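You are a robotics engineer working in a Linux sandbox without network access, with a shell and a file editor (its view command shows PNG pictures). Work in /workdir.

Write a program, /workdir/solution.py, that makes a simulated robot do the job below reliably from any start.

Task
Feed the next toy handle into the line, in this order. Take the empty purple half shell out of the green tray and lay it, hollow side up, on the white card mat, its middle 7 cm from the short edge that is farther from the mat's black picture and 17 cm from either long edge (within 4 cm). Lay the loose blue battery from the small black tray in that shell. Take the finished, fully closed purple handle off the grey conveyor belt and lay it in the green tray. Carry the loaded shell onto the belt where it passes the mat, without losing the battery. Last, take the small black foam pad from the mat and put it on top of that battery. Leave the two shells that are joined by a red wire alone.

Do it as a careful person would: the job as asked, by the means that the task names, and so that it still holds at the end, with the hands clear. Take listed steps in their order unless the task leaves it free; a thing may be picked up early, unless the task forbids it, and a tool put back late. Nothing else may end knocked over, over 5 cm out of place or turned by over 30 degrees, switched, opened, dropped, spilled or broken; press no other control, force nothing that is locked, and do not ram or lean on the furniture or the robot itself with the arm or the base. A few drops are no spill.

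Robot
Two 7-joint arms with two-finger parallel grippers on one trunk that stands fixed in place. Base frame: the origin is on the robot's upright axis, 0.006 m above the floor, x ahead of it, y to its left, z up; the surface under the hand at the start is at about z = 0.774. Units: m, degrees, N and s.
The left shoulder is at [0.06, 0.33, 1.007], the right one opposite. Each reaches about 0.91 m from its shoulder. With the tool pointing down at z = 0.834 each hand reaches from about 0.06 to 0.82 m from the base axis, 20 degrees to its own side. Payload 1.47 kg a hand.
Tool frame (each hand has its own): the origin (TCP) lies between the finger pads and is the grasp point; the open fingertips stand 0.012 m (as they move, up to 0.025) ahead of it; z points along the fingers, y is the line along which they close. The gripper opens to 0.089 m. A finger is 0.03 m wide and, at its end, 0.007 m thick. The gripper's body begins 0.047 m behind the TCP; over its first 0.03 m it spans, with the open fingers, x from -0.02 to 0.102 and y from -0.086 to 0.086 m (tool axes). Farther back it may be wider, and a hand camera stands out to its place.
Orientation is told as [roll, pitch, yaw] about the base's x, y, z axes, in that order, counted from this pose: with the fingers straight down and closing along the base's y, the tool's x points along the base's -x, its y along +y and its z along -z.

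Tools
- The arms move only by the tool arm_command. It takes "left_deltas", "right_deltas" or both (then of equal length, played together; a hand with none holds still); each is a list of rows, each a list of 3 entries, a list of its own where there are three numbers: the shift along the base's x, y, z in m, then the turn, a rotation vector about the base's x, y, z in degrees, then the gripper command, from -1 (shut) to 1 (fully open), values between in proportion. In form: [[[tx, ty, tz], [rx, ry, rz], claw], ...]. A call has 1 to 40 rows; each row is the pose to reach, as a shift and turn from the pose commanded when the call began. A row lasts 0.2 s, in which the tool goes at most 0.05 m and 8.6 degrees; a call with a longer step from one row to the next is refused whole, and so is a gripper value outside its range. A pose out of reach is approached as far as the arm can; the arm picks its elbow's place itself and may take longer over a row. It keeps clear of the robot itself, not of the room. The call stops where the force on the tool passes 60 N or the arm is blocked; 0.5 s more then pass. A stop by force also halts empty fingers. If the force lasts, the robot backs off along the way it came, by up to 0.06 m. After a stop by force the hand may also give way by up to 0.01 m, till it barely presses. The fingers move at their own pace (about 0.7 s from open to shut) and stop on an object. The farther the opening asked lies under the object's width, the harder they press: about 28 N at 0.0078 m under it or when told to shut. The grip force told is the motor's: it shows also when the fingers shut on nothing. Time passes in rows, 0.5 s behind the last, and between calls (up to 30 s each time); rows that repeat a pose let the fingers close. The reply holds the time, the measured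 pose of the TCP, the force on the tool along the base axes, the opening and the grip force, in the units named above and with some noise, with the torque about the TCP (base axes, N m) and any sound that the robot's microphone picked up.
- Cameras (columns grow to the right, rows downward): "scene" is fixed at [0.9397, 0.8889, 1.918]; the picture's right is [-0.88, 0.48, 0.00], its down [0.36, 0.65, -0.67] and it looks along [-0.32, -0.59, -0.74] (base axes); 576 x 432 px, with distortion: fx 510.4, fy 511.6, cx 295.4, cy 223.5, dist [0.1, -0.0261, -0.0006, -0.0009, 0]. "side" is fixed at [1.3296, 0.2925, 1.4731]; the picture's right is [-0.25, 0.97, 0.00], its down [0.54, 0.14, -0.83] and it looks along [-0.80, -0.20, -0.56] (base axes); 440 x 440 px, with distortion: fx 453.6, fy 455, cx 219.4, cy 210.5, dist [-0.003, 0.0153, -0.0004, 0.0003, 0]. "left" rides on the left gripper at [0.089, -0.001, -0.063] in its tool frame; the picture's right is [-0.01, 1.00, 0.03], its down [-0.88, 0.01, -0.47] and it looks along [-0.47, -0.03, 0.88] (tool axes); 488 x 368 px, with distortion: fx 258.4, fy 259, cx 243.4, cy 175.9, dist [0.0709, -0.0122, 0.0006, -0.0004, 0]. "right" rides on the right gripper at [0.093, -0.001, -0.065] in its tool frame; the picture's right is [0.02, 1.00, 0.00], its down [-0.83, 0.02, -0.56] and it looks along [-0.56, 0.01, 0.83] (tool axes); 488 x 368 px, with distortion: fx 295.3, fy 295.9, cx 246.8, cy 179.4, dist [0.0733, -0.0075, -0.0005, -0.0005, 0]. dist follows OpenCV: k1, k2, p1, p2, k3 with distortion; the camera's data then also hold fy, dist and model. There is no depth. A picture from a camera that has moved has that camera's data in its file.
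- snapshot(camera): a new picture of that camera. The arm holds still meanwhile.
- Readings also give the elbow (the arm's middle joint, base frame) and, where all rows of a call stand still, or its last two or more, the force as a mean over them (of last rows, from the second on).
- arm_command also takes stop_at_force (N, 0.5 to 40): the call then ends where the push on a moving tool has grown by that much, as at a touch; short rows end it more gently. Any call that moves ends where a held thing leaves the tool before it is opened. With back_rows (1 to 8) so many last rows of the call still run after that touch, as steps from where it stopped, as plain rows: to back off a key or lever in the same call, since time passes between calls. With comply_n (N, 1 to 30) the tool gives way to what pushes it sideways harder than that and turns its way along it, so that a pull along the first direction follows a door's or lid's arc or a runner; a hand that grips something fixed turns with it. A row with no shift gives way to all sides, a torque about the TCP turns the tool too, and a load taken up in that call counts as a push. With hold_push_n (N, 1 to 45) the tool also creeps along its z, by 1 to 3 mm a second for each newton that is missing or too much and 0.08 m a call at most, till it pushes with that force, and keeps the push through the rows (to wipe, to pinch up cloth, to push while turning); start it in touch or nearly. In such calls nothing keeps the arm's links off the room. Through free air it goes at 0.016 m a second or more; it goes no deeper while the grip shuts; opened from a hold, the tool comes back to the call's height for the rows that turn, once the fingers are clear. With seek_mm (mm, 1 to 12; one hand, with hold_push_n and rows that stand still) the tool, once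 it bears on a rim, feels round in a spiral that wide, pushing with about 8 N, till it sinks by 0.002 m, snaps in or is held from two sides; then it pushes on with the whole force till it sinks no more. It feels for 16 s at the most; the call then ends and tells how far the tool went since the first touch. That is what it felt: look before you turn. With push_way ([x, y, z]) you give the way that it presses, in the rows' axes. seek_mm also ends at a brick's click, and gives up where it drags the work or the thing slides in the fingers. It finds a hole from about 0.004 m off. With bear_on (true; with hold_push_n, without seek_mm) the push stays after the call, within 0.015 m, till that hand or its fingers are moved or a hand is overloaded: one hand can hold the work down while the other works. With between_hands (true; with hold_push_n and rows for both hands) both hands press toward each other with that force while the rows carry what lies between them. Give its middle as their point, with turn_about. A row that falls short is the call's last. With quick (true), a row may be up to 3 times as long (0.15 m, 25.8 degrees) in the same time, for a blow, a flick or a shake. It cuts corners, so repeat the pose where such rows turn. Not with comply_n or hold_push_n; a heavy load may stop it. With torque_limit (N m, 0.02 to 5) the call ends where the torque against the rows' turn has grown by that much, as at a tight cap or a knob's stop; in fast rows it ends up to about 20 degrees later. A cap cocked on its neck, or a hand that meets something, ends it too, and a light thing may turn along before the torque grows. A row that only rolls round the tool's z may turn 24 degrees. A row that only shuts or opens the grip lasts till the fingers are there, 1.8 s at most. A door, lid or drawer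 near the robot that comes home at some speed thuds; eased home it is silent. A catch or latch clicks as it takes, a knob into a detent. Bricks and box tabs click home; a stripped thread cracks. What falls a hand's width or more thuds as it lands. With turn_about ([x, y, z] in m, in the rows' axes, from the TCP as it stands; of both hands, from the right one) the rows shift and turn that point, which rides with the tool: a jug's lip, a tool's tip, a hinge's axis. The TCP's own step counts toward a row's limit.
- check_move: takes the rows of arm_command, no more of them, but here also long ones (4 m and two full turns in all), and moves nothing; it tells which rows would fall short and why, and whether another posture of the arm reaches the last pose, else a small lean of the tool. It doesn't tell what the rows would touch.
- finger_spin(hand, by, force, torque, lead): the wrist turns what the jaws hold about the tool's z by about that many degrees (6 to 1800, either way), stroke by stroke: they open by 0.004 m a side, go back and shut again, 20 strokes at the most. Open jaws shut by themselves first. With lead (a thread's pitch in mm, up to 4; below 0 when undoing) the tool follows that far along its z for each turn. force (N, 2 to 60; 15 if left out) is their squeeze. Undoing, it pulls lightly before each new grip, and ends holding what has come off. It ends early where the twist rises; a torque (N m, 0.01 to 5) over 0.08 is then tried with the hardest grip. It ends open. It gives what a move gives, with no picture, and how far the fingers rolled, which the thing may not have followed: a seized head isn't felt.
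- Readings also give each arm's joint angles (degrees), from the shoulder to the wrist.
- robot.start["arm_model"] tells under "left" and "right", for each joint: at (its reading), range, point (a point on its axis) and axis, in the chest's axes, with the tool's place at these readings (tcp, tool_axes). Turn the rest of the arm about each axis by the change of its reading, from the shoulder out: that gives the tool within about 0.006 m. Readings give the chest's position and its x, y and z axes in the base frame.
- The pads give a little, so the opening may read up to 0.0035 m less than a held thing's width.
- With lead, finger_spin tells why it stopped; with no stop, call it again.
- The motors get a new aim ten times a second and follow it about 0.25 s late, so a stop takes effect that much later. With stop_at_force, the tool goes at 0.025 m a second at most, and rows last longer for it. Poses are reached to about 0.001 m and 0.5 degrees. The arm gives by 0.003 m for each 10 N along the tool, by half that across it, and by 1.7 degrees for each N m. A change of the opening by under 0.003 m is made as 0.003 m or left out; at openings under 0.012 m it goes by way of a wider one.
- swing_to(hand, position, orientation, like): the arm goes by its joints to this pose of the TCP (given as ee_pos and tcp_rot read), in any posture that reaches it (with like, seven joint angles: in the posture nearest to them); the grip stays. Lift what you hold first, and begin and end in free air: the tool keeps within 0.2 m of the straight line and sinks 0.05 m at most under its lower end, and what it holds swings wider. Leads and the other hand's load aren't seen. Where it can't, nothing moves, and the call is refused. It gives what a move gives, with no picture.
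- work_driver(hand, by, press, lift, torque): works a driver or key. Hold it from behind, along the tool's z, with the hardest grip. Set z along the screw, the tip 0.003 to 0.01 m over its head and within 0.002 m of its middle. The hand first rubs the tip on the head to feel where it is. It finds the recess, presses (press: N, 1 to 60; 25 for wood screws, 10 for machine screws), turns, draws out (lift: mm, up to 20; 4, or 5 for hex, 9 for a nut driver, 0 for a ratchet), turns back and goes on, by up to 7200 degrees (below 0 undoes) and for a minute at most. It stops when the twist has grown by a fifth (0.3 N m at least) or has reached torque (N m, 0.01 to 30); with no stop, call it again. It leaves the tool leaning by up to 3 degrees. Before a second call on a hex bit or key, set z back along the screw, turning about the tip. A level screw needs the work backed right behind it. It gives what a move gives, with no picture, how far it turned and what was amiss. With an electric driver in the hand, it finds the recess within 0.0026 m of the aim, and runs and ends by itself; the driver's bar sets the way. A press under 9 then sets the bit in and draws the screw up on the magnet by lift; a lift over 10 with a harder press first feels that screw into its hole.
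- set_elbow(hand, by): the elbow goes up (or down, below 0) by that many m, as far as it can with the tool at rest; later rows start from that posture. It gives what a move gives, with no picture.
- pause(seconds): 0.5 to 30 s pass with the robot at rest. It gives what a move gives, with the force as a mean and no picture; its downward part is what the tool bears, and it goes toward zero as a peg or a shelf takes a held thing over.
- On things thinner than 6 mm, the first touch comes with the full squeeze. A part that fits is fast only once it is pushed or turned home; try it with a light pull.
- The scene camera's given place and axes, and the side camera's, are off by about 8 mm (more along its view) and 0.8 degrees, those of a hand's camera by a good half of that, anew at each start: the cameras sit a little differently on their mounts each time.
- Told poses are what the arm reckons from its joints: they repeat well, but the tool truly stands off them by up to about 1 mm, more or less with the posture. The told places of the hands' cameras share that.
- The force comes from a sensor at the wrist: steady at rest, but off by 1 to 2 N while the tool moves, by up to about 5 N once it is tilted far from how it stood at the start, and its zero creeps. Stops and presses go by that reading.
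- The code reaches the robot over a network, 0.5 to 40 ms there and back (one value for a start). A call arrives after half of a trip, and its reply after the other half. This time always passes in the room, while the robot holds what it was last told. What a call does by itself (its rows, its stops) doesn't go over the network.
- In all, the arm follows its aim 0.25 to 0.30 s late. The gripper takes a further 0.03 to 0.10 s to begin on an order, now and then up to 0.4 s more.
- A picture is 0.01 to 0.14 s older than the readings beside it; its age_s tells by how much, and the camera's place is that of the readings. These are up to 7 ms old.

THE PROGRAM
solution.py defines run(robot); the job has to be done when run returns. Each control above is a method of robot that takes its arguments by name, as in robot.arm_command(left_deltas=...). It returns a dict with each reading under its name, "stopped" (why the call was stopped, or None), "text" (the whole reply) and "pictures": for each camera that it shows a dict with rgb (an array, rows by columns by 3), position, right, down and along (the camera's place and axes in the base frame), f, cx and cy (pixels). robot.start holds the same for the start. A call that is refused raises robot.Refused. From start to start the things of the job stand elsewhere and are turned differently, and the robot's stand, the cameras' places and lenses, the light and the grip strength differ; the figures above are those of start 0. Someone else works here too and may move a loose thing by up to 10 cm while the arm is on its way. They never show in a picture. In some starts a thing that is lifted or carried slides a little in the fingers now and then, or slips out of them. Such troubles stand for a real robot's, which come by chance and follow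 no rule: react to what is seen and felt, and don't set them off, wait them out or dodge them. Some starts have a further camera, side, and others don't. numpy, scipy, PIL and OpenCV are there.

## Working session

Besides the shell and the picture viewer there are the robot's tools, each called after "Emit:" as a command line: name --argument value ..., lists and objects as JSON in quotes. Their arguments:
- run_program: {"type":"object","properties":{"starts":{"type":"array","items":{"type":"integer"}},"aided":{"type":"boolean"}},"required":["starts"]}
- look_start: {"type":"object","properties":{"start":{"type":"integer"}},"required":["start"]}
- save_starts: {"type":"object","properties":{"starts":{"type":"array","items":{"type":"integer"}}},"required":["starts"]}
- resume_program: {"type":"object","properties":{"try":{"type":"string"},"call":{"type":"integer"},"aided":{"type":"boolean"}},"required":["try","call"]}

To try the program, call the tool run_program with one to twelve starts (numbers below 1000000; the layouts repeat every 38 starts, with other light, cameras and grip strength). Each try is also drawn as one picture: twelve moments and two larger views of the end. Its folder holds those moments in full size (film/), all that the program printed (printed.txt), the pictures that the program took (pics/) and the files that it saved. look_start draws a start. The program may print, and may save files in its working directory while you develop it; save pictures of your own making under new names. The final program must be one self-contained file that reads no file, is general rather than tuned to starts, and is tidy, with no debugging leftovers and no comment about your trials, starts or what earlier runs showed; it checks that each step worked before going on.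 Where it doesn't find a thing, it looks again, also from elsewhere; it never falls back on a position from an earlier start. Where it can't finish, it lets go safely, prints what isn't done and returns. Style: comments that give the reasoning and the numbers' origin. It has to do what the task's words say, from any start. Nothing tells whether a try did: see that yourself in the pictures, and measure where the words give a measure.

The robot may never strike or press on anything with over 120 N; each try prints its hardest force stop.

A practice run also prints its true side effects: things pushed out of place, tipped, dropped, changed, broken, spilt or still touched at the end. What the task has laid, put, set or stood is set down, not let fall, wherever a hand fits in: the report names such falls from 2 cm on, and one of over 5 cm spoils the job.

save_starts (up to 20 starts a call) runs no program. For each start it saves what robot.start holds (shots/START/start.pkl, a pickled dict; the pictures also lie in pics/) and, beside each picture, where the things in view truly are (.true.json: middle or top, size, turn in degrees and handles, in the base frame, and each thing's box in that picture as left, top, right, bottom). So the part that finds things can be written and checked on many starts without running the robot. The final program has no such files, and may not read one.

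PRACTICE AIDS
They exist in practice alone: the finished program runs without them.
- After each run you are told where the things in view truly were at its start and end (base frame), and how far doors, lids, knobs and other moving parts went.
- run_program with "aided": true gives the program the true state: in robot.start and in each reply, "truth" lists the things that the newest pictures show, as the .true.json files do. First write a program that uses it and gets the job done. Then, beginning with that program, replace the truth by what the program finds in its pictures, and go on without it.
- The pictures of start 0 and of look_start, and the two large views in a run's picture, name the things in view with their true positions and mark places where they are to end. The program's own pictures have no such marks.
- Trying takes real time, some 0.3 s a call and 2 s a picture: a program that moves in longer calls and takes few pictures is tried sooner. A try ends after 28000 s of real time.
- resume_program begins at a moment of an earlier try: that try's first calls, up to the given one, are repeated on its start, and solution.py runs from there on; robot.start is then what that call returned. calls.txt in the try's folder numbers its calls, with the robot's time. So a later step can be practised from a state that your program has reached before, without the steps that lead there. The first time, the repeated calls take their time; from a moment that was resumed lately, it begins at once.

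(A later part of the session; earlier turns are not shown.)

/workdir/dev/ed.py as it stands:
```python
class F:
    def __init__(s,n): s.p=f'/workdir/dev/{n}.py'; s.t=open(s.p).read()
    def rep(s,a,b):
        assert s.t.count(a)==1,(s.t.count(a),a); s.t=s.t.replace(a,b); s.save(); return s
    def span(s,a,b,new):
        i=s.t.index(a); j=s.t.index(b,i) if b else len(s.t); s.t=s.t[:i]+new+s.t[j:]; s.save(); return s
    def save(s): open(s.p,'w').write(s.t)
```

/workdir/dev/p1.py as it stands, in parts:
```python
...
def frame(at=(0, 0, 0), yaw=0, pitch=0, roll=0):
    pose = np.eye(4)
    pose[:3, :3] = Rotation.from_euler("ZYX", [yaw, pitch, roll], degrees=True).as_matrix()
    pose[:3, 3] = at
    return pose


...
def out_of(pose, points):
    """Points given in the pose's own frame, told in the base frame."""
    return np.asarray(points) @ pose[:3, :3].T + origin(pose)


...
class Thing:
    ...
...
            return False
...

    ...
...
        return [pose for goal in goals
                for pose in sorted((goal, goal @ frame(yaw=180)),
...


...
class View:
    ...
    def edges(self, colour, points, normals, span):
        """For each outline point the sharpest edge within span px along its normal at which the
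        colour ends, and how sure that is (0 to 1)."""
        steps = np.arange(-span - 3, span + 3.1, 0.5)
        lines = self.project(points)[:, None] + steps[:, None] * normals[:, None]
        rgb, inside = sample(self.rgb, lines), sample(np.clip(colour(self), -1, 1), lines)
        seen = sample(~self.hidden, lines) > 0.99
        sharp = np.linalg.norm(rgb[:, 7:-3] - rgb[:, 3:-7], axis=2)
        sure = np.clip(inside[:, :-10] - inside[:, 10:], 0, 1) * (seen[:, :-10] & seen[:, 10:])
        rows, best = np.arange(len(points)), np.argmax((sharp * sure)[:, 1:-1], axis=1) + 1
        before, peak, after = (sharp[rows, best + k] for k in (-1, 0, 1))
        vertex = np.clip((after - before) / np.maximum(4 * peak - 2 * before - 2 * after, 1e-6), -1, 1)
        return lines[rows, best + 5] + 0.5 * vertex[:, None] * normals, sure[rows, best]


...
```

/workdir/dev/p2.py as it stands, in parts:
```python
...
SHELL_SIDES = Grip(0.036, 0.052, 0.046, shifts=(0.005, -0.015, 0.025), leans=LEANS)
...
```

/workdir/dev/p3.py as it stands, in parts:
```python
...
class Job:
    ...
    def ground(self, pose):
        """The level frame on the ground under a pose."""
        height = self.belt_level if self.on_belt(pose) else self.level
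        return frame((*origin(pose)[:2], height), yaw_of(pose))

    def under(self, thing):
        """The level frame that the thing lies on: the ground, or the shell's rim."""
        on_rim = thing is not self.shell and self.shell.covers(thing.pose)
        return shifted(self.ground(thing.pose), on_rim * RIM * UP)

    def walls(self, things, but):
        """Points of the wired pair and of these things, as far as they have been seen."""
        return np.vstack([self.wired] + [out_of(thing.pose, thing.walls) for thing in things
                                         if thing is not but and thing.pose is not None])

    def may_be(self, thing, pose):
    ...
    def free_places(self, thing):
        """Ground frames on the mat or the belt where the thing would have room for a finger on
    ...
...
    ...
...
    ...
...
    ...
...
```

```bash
            corners = [place @ frame(corner) for corner in box((-0.03, 0.03), (-0.02, 0.02), (0,))]
            if ((all(map(self.mat.covers, corners)) or all(map(self.on_belt, corners)))
                    and thing.gaps(place, obstacles).min() > thing.width / 2 + 0.02):
                yield place

    # ---- getting about

    def clear(self, hand, height=TRAVEL):
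        """Straight up to the height at which the hand can travel."""
        missing = self.level + height - origin(hand.aim)[2]
        if missing > 0.005:
            hand.rise(missing)

    def park(self, hand):
        if apart(hand.aim, hand.home) > 0.01:
            self.clear(hand)
            # Up and in first, so that the way out passes well over the control box.
            hand.move(frame((hand.shoulder[0] + 0.36, (origin(hand.aim)[1] + hand.shoulder[1]) / 2,
                             origin(hand.home)[2])))
            hand.move(hand.home)

    def travel(self, hand, goal, speed):
        """Up, across and down to a pose in free air; a short way is gone straight. A load is
        kept low where it can be, so that it doesn't fall far if it slips."""
        if apart(hand.aim, goal) > 0.02 or abs(hand.unwound(goal) - hand.heading) > 15:
            low = hand.load and all(self.on_belt(end) or self.mat.covers(end)
                                    or self.dish.covers(end) for end in (hand.aim, goal))
            height = CARRY if low else TRAVEL
            self.clear(hand, height)
            over = self.level + height - origin(goal)[2]
            if over > 0.005:
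                hand.move(shifted(goal, over * UP), speed)
        hand.move(goal, speed)

    def straighten(self, hand):
        self.travel(hand, hand.ready, 0.2)
        hand.unwind()

    def go(self, hand, goal):
        """Travel, with the other arm out of the way, and so that an empty hand gets there in a
        posture from which it can go on."""
        speed = 0.15 if hand.load else 0.2
        if hand is not self.hands[0]:
            self.park(self.hands[0])
            self.hands.reverse()
        if apart(hand.aim, hand.home) < 0.01:
            hand.unwind()
        self.travel(hand, goal, speed)
        if hand.wound() and not hand.load:
            self.straighten(hand)
            self.travel(hand, goal, speed)

    # ---- looking and feeling

    def look(self, at, distance, turn=0):
        """A hand camera's view of the ground at a pose, if it can be along the pose's x (plus
        turn). None if no hand gets there."""
        spot = origin(self.ground(at))
        ahead = (0, -0.1 * distance, distance)  # a little over the middle, away from the fingers
        choices = []
        for rank, hand in enumerate(self.hands[:1] if self.hands[0].load else self.hands):
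            for yaw, lean in product(range(0, 360, 15), (0, 15, 30, 45)):
                pose = frame((0, 0, 0), yaw_of(at) + turn + yaw, -lean)
                pose = shifted(pose, spot - out_of(pose @ hand.mount, ahead))
                if hand.reaches(pose):
                    # In degrees off the view that is wanted; a change of hands counts as 40.
                    effort = (40 * rank + abs(wrap(yaw, 180)) + lean / 2
                              + abs(hand.unwound(pose) - hand.heading) / 20)
                    choices.append((effort, hand, pose))
        if not choices:
            return None
        _, hand, pose = min(choices, key=lambda choice: choice[0])
        self.go(hand, pose)
        if not hand.load:
            hand.grip(OPEN)
        return hand.see()

    def fixed_views(self):
        for name in ("scene", "side"):
            if name in self.robot.start["pictures"]:
                yield View(self.robot.snapshot(camera=name)["pictures"][name])

    def wide_views(self, near, radius, distance):
        """Ever more views of an area."""
        if radius > 0.45:   # more than a hand camera takes in
            yield from self.fixed_views()
        for x, y in ((0, 0), (0, -0.2), (0, 0.2), (0.2, 0), (-0.15, 0)):
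            view = self.look(frame(origin(near) + (x, y, 0)), distance)
            if view:
                yield view
        if not self.hands[0].load:
            self.park(self.hands[0])
        yield from self.fixed_views()

    def guesses(self, thing, view, near, radius):
        """Poses within the radius at which the thing may lie, best first."""
        middle = out_of(self.ground(near), thing.rest * UP)
        found = (search_block(thing, [view], middle, radius) if thing is self.pad
                 else search(thing, view, middle, radius))
        if thing.pose is not None:  # of two alike, the one nearer to where it was
            found.sort(key=lambda one: 3 * apart(one[1], near) - one[0])
        poses = [self.ground(pose) @ thing.lying for match, pose in found if match > FAIR_MATCH]
        return [pose for pose in poses if self.may_be(thing, pose)]

    def spot(self, thing, view, near, radius):
        """Look for the thing in one close view and note its pose. Tells whether it is there."""
        flat = (0.01, 0.01, 0.0003, 10, 0.2, 0.5)
        askew = (0.01, 0.01, 0.006, 10, 4, 4)   # propped on something, or the level is unknown
        for guess in self.guesses(thing, view, near, radius):
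            # The footprint may not tell the ends apart; the outline does.
            ways = [guess, frame(origin(guess), yaw_of(guess) + 180, angles(guess)[1])]
            pose, share = guess, 0
            for leeway, way in product((flat, askew), ways[:thing.period // 180]):
                if share < GOOD_FIT:
                    pose, share = max((pose, share), fit(thing, way, view, leeway),
                                      key=lambda one: one[1])
            if share > FAIR_FIT and not (thing is self.handle and ribbed(view, pose)):
                thing.pose = pose
                return True
        return False

    def spot_pad(self, view, near, radius):
        """Like spot(). With a second view, from the side, the pad matches by over 0.45 and printed
        look-alikes by under 0.3."""
        views = [view, self.look(near, 0.2, 90) or view]
        middle = out_of(self.ground(near), self.pad.rest * UP)
        match, pose = search_block(self.pad, views, middle, radius)[0]
        if match > 0.35:
            self.pad.pose = pose
        return match > 0.35

    def still_there(self, thing, view):
        """Whether a closer view shows the thing where it was; if so, its pose is refined. From so
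        near, the camera sees well across the thing but not along it."""
        if thing is self.pad:
            return any(match > 0.2 and apart(pose, thing.pose) < 0.008
                       for match, pose in search_block(thing, [view], origin(thing.pose), 0.005))
        pose, share = fit(thing, thing.pose, view, (0.0004, 0.002, 0.0003, 2, 0.2, 0.5), (8, 4, 3))
        if share > FAIR_FIT:
            thing.pose = pose
        return share > FAIR_FIT

    def find(self, thing, near=None, radius=0.35, turn=0):
        """Look for the thing where it was, then ever more widely round there (or round near, the
        first time). Returns a close view of it."""
        def places():
            if thing.pose is not None:
                yield middle
            for wide in self.wide_views(middle, radius, min(0.25 + thing.length, 0.4)):
                yield from self.guesses(thing, wide, middle, radius)

        middle = near if thing.pose is None else thing.pose
        for place in places():
            for _ in range(3):
                # A close view is searched as far as someone may have moved the thing, and a bit.
                view = self.look(place, 0.19 + thing.length / 2, turn)
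                if not view or not (self.spot_pad(view, place, 0.13) if thing is self.pad
                                    else self.spot(thing, view, place, 0.13)):
                    break
                if apart(thing.pose, place) < 0.06:
                    return view
                place = thing.pose      # too far off the picture's middle to be measured well
        raise Mishap(f"the {thing.name} is nowhere to be seen")

    def feel_level(self, hand, spot, lean=0):
        """Height of the ground at a free spot, by touching it with shut fingers."""
        tips = spot @ tips_at((0, 0, 0), 0, lean, 0)
        self.go(hand, shifted(tips, 0.025 * UP))
        hand.grip(0)
        if hand.move(shifted(tips, -0.02 * UP), 0.012, TOUCH):
            raise Mishap("no ground was felt where it was seen")
        level = (origin(spot) + origin(hand.pose) - origin(tips))[2]
        hand.rise(0.02)
        return level

    # ---- taking and laying down

    def possible(self, thing, hand, pose, opening):
        """Whether the hand reaches the pose, can lift from there and has 1.5 mm of room."""
        return (hand.reaches(pose) and hand.reaches(shifted(pose, (TRAVEL - 0.025) * UP))
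                and room(pose, opening, self.obstacles(thing)) > 0.0015)

    def plan(self, thing, grip, start, goals):
        """The best plan for bringing the thing to one of the goals; None if there is none."""
        for (taken, held), hand in product(grip.poses, self.hands):
            if self.possible(thing, hand, start @ taken, grip.wide):
                for goal in goals:
                    if self.possible(thing, hand, goal @ held, grip.loose):
                        return Plan(thing, grip, hand, start, taken, goal, held)
        return None

    def hover(self, plan):
        """Go just over the grasp and see that the thing is still there. Returns the grasp, brought
        up to date."""
        thing, hand, grasp = plan.thing, plan.hand, plan.start @ plan.taken
        on_thing = np.linalg.inv(self.ground(thing.pose)) @ grasp
        self.go(hand, shifted(grasp, HOVER * UP))
        hand.grip(OPEN)
        if not self.still_there(thing, hand.see()):
            raise Mishap(f"the {thing.name} isn't where it was seen")
        hand.grip(plan.grip.wide)
        return self.ground(thing.pose) @ on_thing

    def take(self, plan):
        thing, grip, hand = plan[:3]
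        grasp = self.hover(plan)
        hand.move(shifted(grasp, 0.9 * HOVER * UP))
        if not hand.move(grasp, 0.025, TOUCH):
            hand.rise(0.002)    # it may lie on something; the opening will tell
        for opening in grip.holds:
            hand.grip(opening)
            if hand.holds() and (opening > 0 or abs(hand.width / grip.width - 1) < 0.16):
                hand.load, hand.sits = thing, np.linalg.inv(plan.held) @ thing.lying
                self.last_taken = plan
                return
        hand.grip(grip.wide)
        raise Mishap(f"the fingers didn't close on the {thing.name}")

    def let_go(self, plan):
        plan.thing.pose, plan.hand.load = plan.goal @ plan.thing.lying, None
        plan.hand.grip(plan.grip.loose)
        plan.hand.rise(0.03, 0.04)

    def lay(self, plan):
        """Lower the load at its goal until it is felt to bear, and let go."""
        pose = plan.goal @ plan.held
        self.go(plan.hand, shifted(pose, 0.02 * UP))
        plan.hand.move(shifted(pose, -0.007 * UP), 0.012, TOUCH)
        if plan.thing is self.pad:
            plan.hand.rise(0.002)   # pressed foam would jump
        self.let_go(plan)

    def home_in(self, plan, base, over):
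        """Carry the load to that far over its goal in base and see that base is still there; if
        not, follow it. Returns the plan, brought up to date."""
        thing, grip, hand = plan[:3]
        seat = np.linalg.inv(self.ground(base.pose)) @ plan.goal
        for _ in range(3):
            self.go(hand, shifted(self.ground(base.pose) @ seat @ plan.held, over * UP))
            if self.still_there(base, hand.see()):
                return plan._replace(goal=self.ground(base.pose) @ seat)
            self.find(base)
            seat = next((way for way in (seat, seat @ frame(yaw=180)) if self.possible(
                thing, hand, self.ground(base.pose) @ way @ plan.held, grip.loose)), None)
            if seat is None:
                break
        raise Mishap(f"the {base.name} isn't where it was seen")

    def lay_in_tray(self, plan):
        self.lay(self.home_in(plan, self.tray, TRAVEL - 0.025))

    def lay_in_shell(self, plan):
        """Put the load at its goal in the shell, to within a millimetre: from just over it, one
        picture shows both the shell and how the load sits in the fingers."""
        hand, plan = plan.hand, self.home_in(plan, self.shell, 0.04)
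        slid = origin(plan.held @ hand.sits)[0]
        # Under 1.5 mm, the picture is less sure than the grasp was.
        pose = plan.goal @ frame((-slid * (abs(slid) > 0.0015), 0, 0)) @ plan.held
        hand.move(shifted(pose, 0.01 * UP), 0.08)
        if not hand.move(pose, 0.01, TOUCH):
            hand.rise(0.003)
        self.let_go(plan)

    def bring(self, thing, grip, goals, lay, stops=(), stop_grip=None):
        """Take the thing and lay it at one of the goals, either way round. Where no one grasp
        does for both ends, it is laid at one of the stops, from which the next round goes on."""
        start, goals = self.under(thing), thing.both_ways(goals)
        plan = self.plan(thing, grip, start, goals)
        if not plan:
            stops = islice((stop for stop in stops if self.plan(thing, grip, stop, goals)), 15)
            plan, lay = self.plan(thing, stop_grip or grip, start, thing.both_ways(stops)), self.lay
        if not plan:
            raise Mishap(f"no hand can get at the {thing.name}")
        self.take(plan)
        lay(plan)

    # ---- sliding things that the fingers can't get round

    def draw_shell(self, toward):
        """Slide the shell sideways, away from the wall that it lies against. If merely pushed it
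        would roll, so its free wall is pinched, beside the battery bay."""
        start = self.ground(self.shell.pose)
        off = np.clip(into(start, origin(toward))[1], -0.07, 0.07)
        wall = frame((BAY, 0.0164 * np.sign(off), 0))
        plan = self.plan(self.shell, SHELL_WALL, start @ wall,
                         [start @ wall @ frame((0, part * off, 0)) for part in (0.9, 0.7, 0.5)])
        if not plan:
            raise Mishap("no hand can get at the shell")
        hand, pose = plan.hand, self.hover(plan)
        hand.move(shifted(pose, 0.012 * UP), 0.025, TOUCH)
        hand.move(pose, 0.01, TOUCH)
        if origin(hand.pose)[2] > origin(pose)[2] + 0.002:
            raise Mishap("the fingers didn't get into the shell")
        hand.grip(0)
        way = origin(plan.goal) - origin(plan.start)
        hand.move(shifted(hand.aim, way + 0.001 * UP), 0.025, 2 * TOUCH)
        self.let_go(plan._replace(goal=shifted(start, way)))

    def draw_battery(self):
        """The black tray's floor is hardly wider than the opened fingers, so the battery is slid
        onto its middle line, with its back caught in the gap between the fingertips."""
        along, across, _ = into(self.dish.pose, origin(self.battery.pose))
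        middle = self.ground(self.dish.pose @ frame((along, 0, 0)))
        plan = self.plan(self.battery, BATTERY_BACK, self.ground(self.battery.pose),
                         self.battery.both_ways([middle])[:1])
        if not plan:
            raise Mishap("no hand can get at the battery")
        # More than 15 mm off the middle line, the outer finger would land on the tray's rim.
        inward = (np.clip(across, -0.015, 0.015) - across) * middle[:3, 1]
        hand, pose = plan.hand, shifted(self.hover(plan), inward)
        if not hand.move(pose, 0.025, TOUCH) or hand.move(shifted(pose, -0.012 * UP), 0.006, TOUCH):
            raise Mishap("the fingertips didn't come to rest on the battery")
        hand.rise(-0.0007)  # by the arm's give, a press of some 2 N
        sunk = (origin(hand.aim) - origin(pose)) * UP
        hand.move(shifted(plan.goal @ plan.held, sunk), 0.01, 2 * TOUCH)
        self.battery.pose = middle
        hand.rise(0.02, 0.04)

    def seat_battery(self):
        """The battery lies with one end up on a stop of the bay. Shut fingers sweep along just over
        the rim and push that end till it drops in, under their reach."""
        along = into(self.shell.pose, origin(self.battery.pose))[0]
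        side = np.sign(along - BAY)
        start, end = (self.ground(self.shell.pose) @ frame((x, 0, 0), 90)
                      for x in (along + side * 0.04, BAY + side * 0.027))
        plan = self.plan(self.battery, OVER_RIM, start, [end])
        if plan:
            self.go(plan.hand, shifted(start @ plan.held, 0.02 * UP))
            plan.hand.grip(0)
            if plan.hand.move(start @ plan.held, 0.025, TOUCH):
                plan.hand.move(end @ plan.held, 0.01, TOUCH)
            plan.hand.rise(0.02, 0.04)

    # ---- what lies in the shell; it is looked at from the side, so that a thing that lies too
    # high isn't mistaken for one that lies too far along

    def battery_in_shell(self):
        view = self.find(self.shell, turn=90)
        match, pose = search(self.battery, view, origin(self.shell.pose) - 0.005 * UP, 0.08)[0]
        along, across, _ = into(self.shell.pose, origin(pose))
        pose, share = fit(self.battery, self.shell.pose @ frame((along, 0, -0.006)), view,
                          (0.004, 0.0003, 0.005, 0.3, 8, 0.1))
        if match < FAIR_MATCH or abs(across) > 0.012 or share < FAIR_FIT:
            return False
        self.battery.pose = pose
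        return True

    def pad_on_shell(self):
        view = self.find(self.shell, turn=90)
        seat = self.shell.pose @ frame((BAY, 0, self.pad.rest))
        others = [pose for _, pose in search_block(self.pad, [view], origin(seat), 0.08)]
        for guess in [seat] + others:
            pose, share = fit(self.pad, guess, view, (0.005, 0.003, 0.0005, 8, 1, 3), (8, 4, 2))
            if share > GOOD_FIT and self.shell.covers(pose):
                self.pad.pose = pose
                return True
        return False

    # ---- the steps; each looks, and either finds its work done (True) or does something about it

    def survey(self):
        """Find the mat and the green tray, calibrate the cameras, measure the bench's height."""
        self.stand_back()
        bench = frame((0.5, 0, 0))  # with the radius below, all that the hands reach
        self.find(self.mat, bench, 0.6, 90)
        spot = frame(out_of(self.mat.pose, SHELL_SPOT), yaw_of(self.belt_frame()))
        levels = []
        for hand in list(self.hands):
            self.go(hand, shifted(spot, 0.07 * UP))
            hand.grip(0.04)
            if not hand.calibrate():
                raise Mishap(f"the {hand.name} camera doesn't see its fingers")
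            levels.append(self.feel_level(hand, spot))
            spot[2, 3] = self.level = self.belt_level = np.mean(levels)
            if len(levels) == 1:    # the mat once more, now that level and camera are known
                self.note_wired(self.find(self.mat, turn=90))
        self.find(self.tray, bench, 0.6)
        return True

    def note_wired(self, view):
        """Whatever is purple on the mat before the work begins is the wired pair."""
        xs, ys = np.arange(-0.26, 0.26, 0.004), np.arange(-MAT_EDGE, MAT_EDGE, 0.004)
        grid = out_of(self.mat.pose, box(xs, ys, (0.015,))).reshape(len(xs), len(ys), 3)
        mask = (sample(purple(view), view.project(grid)) > 0).astype(np.uint8)
        # Opening the mask takes out the thin blue lines of the picture.
        points = grid[cv2.morphologyEx(mask, cv2.MORPH_OPEN, np.ones((3, 3), np.uint8)) > 0]
        self.wired = np.vstack([points, points + 0.01 * UP])

    def shell_to_mat(self):
        view = self.find(self.shell, self.tray.pose, 0.2)
        if apart(self.shell.pose, self.tray.pose) < 0.15:
            self.spot(self.tray, view, self.tray.pose, 0.12)
        spot = self.ground(self.mat.pose @ frame(SHELL_SPOT, 90))
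        if apart(self.shell.pose, spot) < 0.02:     # half of what is allowed
            if not ribbed(view, self.shell.pose):
                raise Mishap("the shell doesn't lie hollow side up")
            return True
        goals = [spot @ frame(yaw=yaw) for yaw in (0, 15, -15)]
        if self.plan(self.shell, SHELL_SIDES, self.under(self.shell), self.shell.both_ways(goals)):
            self.bring(self.shell, SHELL_SIDES, goals, self.lay)
        else:
            self.draw_shell(self.tray.pose if self.tray.covers(self.shell.pose) else spot)
        return False

    def battery_to_shell(self):
        battery = self.battery
        if battery.pose is not None and not self.dish.covers(battery.pose):
            if self.battery_in_shell():
                # Seated, it seems to slope by under 5 degrees; up on a stop, by about 10.
                along = into(self.shell.pose, origin(battery.pose))[0]
                if abs(angles(battery.pose)[1]) < 7 and abs(along - BAY) < 0.006:
                    return True
                self.seat_battery()
                return self.battery_in_shell()
        between = frame((origin(self.shell.pose) + origin(self.tray.pose)) / 2)
        self.spot(self.dish, self.find(battery, between, 0.4), battery.pose, 0.06)
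        # The fingers don't fit into the cradle: they stop just over the rim, and the battery
        # settles the last centimetre.
        goals = [self.ground(self.shell.pose) @ frame((BAY, 0, RIM - 0.001))]
        if self.dish.covers(battery.pose) and not self.plan(
                battery, BATTERY_UPRIGHT, self.under(battery), battery.both_ways(goals)):
            self.draw_battery()
        else:
            self.bring(battery, BATTERY_SIDES, goals, self.lay_in_shell,
                       self.free_places(battery), BATTERY_ENDS)
        return False

    def handle_to_tray(self):
        belt = self.belt_frame()
        view = self.find(self.handle, belt @ frame((0.15, 0, 0)), 0.46)
        if apart(self.handle.pose, self.tray.pose) < 0.2:
            self.spot(self.tray, view, self.tray.pose, 0.12)
        if all(self.tray.covers(self.handle.pose @ frame((x, 0, 0))) for x in (-0.09, 0.09)):
            return True
        goals = [self.ground(self.tray.pose @ frame((x, 0, 0), yaw))
                 for x in (0, 0.015, -0.015) for yaw in (0, 14, -14, 28, -28)]
        # Too far for the hand that reaches the tray, it is first moved along the belt.
        along = into(belt, origin(self.tray.pose))[1]
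        stops = [self.ground(belt @ frame((0.12, along + shift, 0), yaw))
                 for shift in (0.15, 0.05, 0.25) for yaw in (0, 20, -20, 40, 60)]
        self.bring(self.handle, HANDLE_SIDES, goals, self.lay_in_tray, stops)
        return False

    def shell_to_belt(self):
        if self.belt_spot is None:
            self.choose_belt_spot()
        if not self.battery_to_shell():     # this looks at shell and battery, before and after
            return False
        if apart(self.shell.pose, self.belt_spot) < 0.015:
            return True
        self.bring(self.shell, SHELL_SIDES, [self.belt_spot], self.lay)
        return False

    def choose_belt_spot(self):
        """A place in front of the mat, as near to the belt's middle (15 cm out) as lets the pad be
        brought there, too: along the belt, or else across it, where a leaning hand gets farther."""
        belt = self.belt_frame()
        spots = [self.ground(belt @ frame((out, along, 0), yaw))
                 for yaw, least in ((90, 0.1), (-90, 0.1), (0, 0.13))
                 for out in np.arange(0.16, least - 0.005, -0.01) for along in (-0.05, 0, 0.05)]
        plan = self.plan(self.pad, PAD_SIDES, self.ground(self.mat.pose @ frame(PICTURE)), spots)
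        if not plan:
            raise Mishap("no hand reaches the belt")
        spot = shifted(plan.goal, -0.01 * belt[:3, 0])  # some reach to spare
        yaw, pitch, _ = angles(plan.held)
        level = self.feel_level(plan.hand, spot @ frame(yaw=yaw), -pitch)
        if level > self.level + 0.01:
            raise Mishap("something lies on the belt where the shell is to go")
        self.belt_level = level
        self.belt_spot = self.ground(spot)

    def pad_to_battery(self):
        if self.pad.pose is not None and self.pad_on_shell():
            along, across, _ = into(self.shell.pose, origin(self.pad.pose))
            if abs(along - BAY) < 0.012 and abs(across) < 0.006:    # its middle is over the cell
                return True
        else:
            self.find(self.pad, self.mat.pose @ frame(PICTURE), 0.25)
        # The pad would roll on the round cell. A little off the middle, its edge bears on a rib;
        # standing on its narrow face, it has to be turned for that.
        on_edge = abs(self.pad.pose[2, 1]) > 0.7
        seat = frame((BAY + 0.003, 0.0018, RIM + 0.0015), 15 * on_edge)
        self.bring(self.pad, PAD_SIDES, [self.ground(self.shell.pose) @ seat], self.lay_in_shell,
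                   self.free_places(self.pad), PAD_ENDS)
        return False

    def stand_back(self):
        for hand in self.hands:
            self.park(hand)
        return True

    def recover(self):
        """Put whatever is still held back where it was, and get the hand clear."""
        hand, plan = self.hands[0], self.last_taken
        try:
            if hand.load:
                self.lay(plan._replace(goal=plan.start, held=plan.taken))
            self.clear(hand)
            if hand.wound():
                self.straighten(hand)
        except self.troubles as trouble:
            print("While getting clear:", trouble)

    def complete(self, step):
        for _ in range(ROUNDS):
            try:
                if step():
                    return True
            except self.troubles as trouble:
                print("Trying again:", trouble)
                self.recover()
        return False


def run(robot):
    job = Job(robot)
    steps = [("find the mat and the green tray", job.survey),
             ("lay the empty shell on the mat", job.shell_to_mat),
             ("lay the battery in the shell", job.battery_to_shell),
             ("lay the finished handle in the green tray", job.handle_to_tray),
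             ("carry the loaded shell onto the belt", job.shell_to_belt),
             ("put the foam pad on the battery", job.pad_to_battery)]
    while steps and job.complete(steps[0][1]):
        steps.pop(0)
    job.complete(job.stand_back)
    print("Not done: " + "; ".join(words for words, _ in steps) if steps else "All steps are done.")
EOF
python3 - <<'EOF'
from ed import F
p=F('p1')
p.rep('''        self.pitch = pitch      # how it slopes when it lies on level ground
''','''        self.lying = frame(rest * UP, 0, pitch)     # its pose in the level frame under it
''')
p.rep('''    def solid(self, pose=None):
        return [out_of(self.pose if pose is None else pose, piece) for piece in self.pieces]
''','''    def solid(self, pose):
        return [out_of(pose, piece) for piece in self.pieces]

    def covers(self, pose):
        """Whether a pose is within the thing's length and width."""
        if self.pose is None:
            return False
        x, y, _ = np.abs(into(self.pose, origin(pose)))
        return x < self.length / 2 and y < self.width / 2

    def gaps(self, pose, points):
        """Level distances to the nearest of the points, from nine places along the thing."""
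        spine = out_of(pose, box(np.linspace(-0.4, 0.4, 9) * self.length, (0,), (0,)))
        return np.linalg.norm((spine[:, None] - points)[..., :2], axis=2).min(axis=1, initial=1)

    def both_ways(self, goals):
        """Each goal either way round, the one that turns the thing less first."""
        return [pose for goal in goals
                for pose in sorted((goal, goal @ frame(yaw=180)),
                                   key=lambda way: abs(wrap(yaw_of(way) - yaw_of(self.pose))))]
''')
p.rep('''seeing

class View:''','''seeing

FAIR_MATCH = 0.28   # of search(): a thing in plain view has 0.5 to 0.9
FAIR_FIT = 0.52     # of fit(): most of the outline is found, the rest may be hidden or in shadow
GOOD_FIT = 0.73


class View:''')
p=F('p2')
p.rep("lost.pose = self.pose\n","lost.pose = self.pose @ self.sits\n")
p=F('wrap')
p.rep('''r=f(self); _log('    LIES',n,r is not None and (np.round(origin(r)*1e3,1),np.round(angles(r),1))); return r''','''ok=f(self); r=ok and np.linalg.inv(self.shell.pose)@getattr(self,n.split('_')[0]).pose; _log('    LIES',n,ok and (np.round(origin(r)*1e3,1),np.round(angles(r),1))); return ok''')
p.rep('''_search=search
''','''_ribbed=ribbed
def ribbed(view,pose):
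    lines = box(np.arange(-0.07, 0.04, 0.001), (-0.011, -0.009, -0.007, 0.007, 0.009, 0.011), (0,))
    light = sample(view.light, view.project(out_of(pose, lines))[None]).reshape(-1, 2, 3).mean(2)
    _log('    ribs',np.abs(2 * light[3:-3] - light[:-6] - light[6:]).mean(axis=0).min()); return _ribbed(view,pose)
_search=search
''')
p.rep('''    def swing_to(''','''    def pause(s,**kw):
        L=s.r.pause(**kw); _log('  pause',L['left_finger_force'],L['right_finger_force']); _LAST.update(L); return L
    def swing_to(''')
EOF
cd ..; dev/mk wrap; awk 'length>100{print FILENAME": "FNR}' dev/p?.py; sed -i "s/(0 if n=='shell' else .008,)/(0,)/" tmp/h2.py; python3 tmp/h2.py | tail -5
```

```text
1231 dev/sol.py
dev/p1.py: 282
shell shell_to_mat 102 [0.105 0.127 0.178 0.248 0.298] [0.139 0.163 0.212 0.271 0.342]
shell battery_to_shell 33 [0.125 0.153 0.178 0.21  0.239] [0.158 0.176 0.223 0.273 0.329]
handle handle_to_tray 76 [0.005 0.009 0.018 0.028 0.04 ] [0.015 0.028 0.046 0.117 0.213]
shell shell_to_belt 67 [0.102 0.139 0.174 0.26  0.311] [0.154 0.177 0.226 0.285 0.353]
shell pad_to_battery 40 [0.095 0.109 0.152 0.178 0.23 ] [0.155 0.18  0.205 0.239 0.274]
```

```bash
cd /workdir/dev && python3 - <<'EOF'
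from ed import F
p=F('p3')
p.rep('''        return np.vstack([self.wired] + [out_of(thing.pose, thing.walls) for thing in things
                                         if thing is not but and thing.pose is not None])
''','''        seen = [thing for thing in things if thing is not but and thing.pose is not None]
        return np.vstack([self.wired] + [out_of(self.ground(thing.pose) @ thing.lying, thing.walls)
                                         for thing in seen])
''')
p.rep("thing.width / 2 + 0.02):","thing.width / 2 + 0.028):")
p.rep('''        goals = [spot @ frame(yaw=yaw) for yaw in (0, 15, -15)]
        if self.plan(self.shell, SHELL_SIDES, self.under(self.shell), self.shell.both_ways(goals)):
            self.bring(self.shell, SHELL_SIDES, goals, self.lay)
        else:
            self.draw_shell(self.tray.pose if self.tray.covers(self.shell.pose) else spot)
''','''        self.bring_shell([spot @ frame(yaw=yaw) for yaw in (0, 15, -15)])
''')
p.rep("self.bring(self.shell, SHELL_SIDES, [self.belt_spot], self.lay)","self.bring_shell([self.belt_spot])")
p.rep('''    # ---- sliding things''','''    def bring_shell(self, goals):
        """Like bring(); but where no finger fits beside the shell, it is first slid free."""
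        shell = self.shell
        plan = self.plan(shell, SHELL_SIDES, self.under(shell), shell.both_ways(goals))
        if plan:
            self.take(plan)
            self.lay(plan)
        elif self.tray.covers(shell.pose):
            self.draw_shell(self.tray.pose)
        else:
            self.draw_shell(next(self.free_places(shell), goals[0]))

    # ---- sliding things''')
p=F('p1')
p.rep('''        vertex = np.clip((after - before) / np.maximum(4 * peak - 2 * before - 2 * after, 1e-6), -1, 1)
''','''        bend = np.maximum(2 * peak - before - after, 1e-6)
        vertex = np.clip((after - before) / (2 * bend), -1, 1)  # of a parabola through the three
''')
EOF
cd ..; dev/mk wrap
```

```text
1241 dev/sol.py
```

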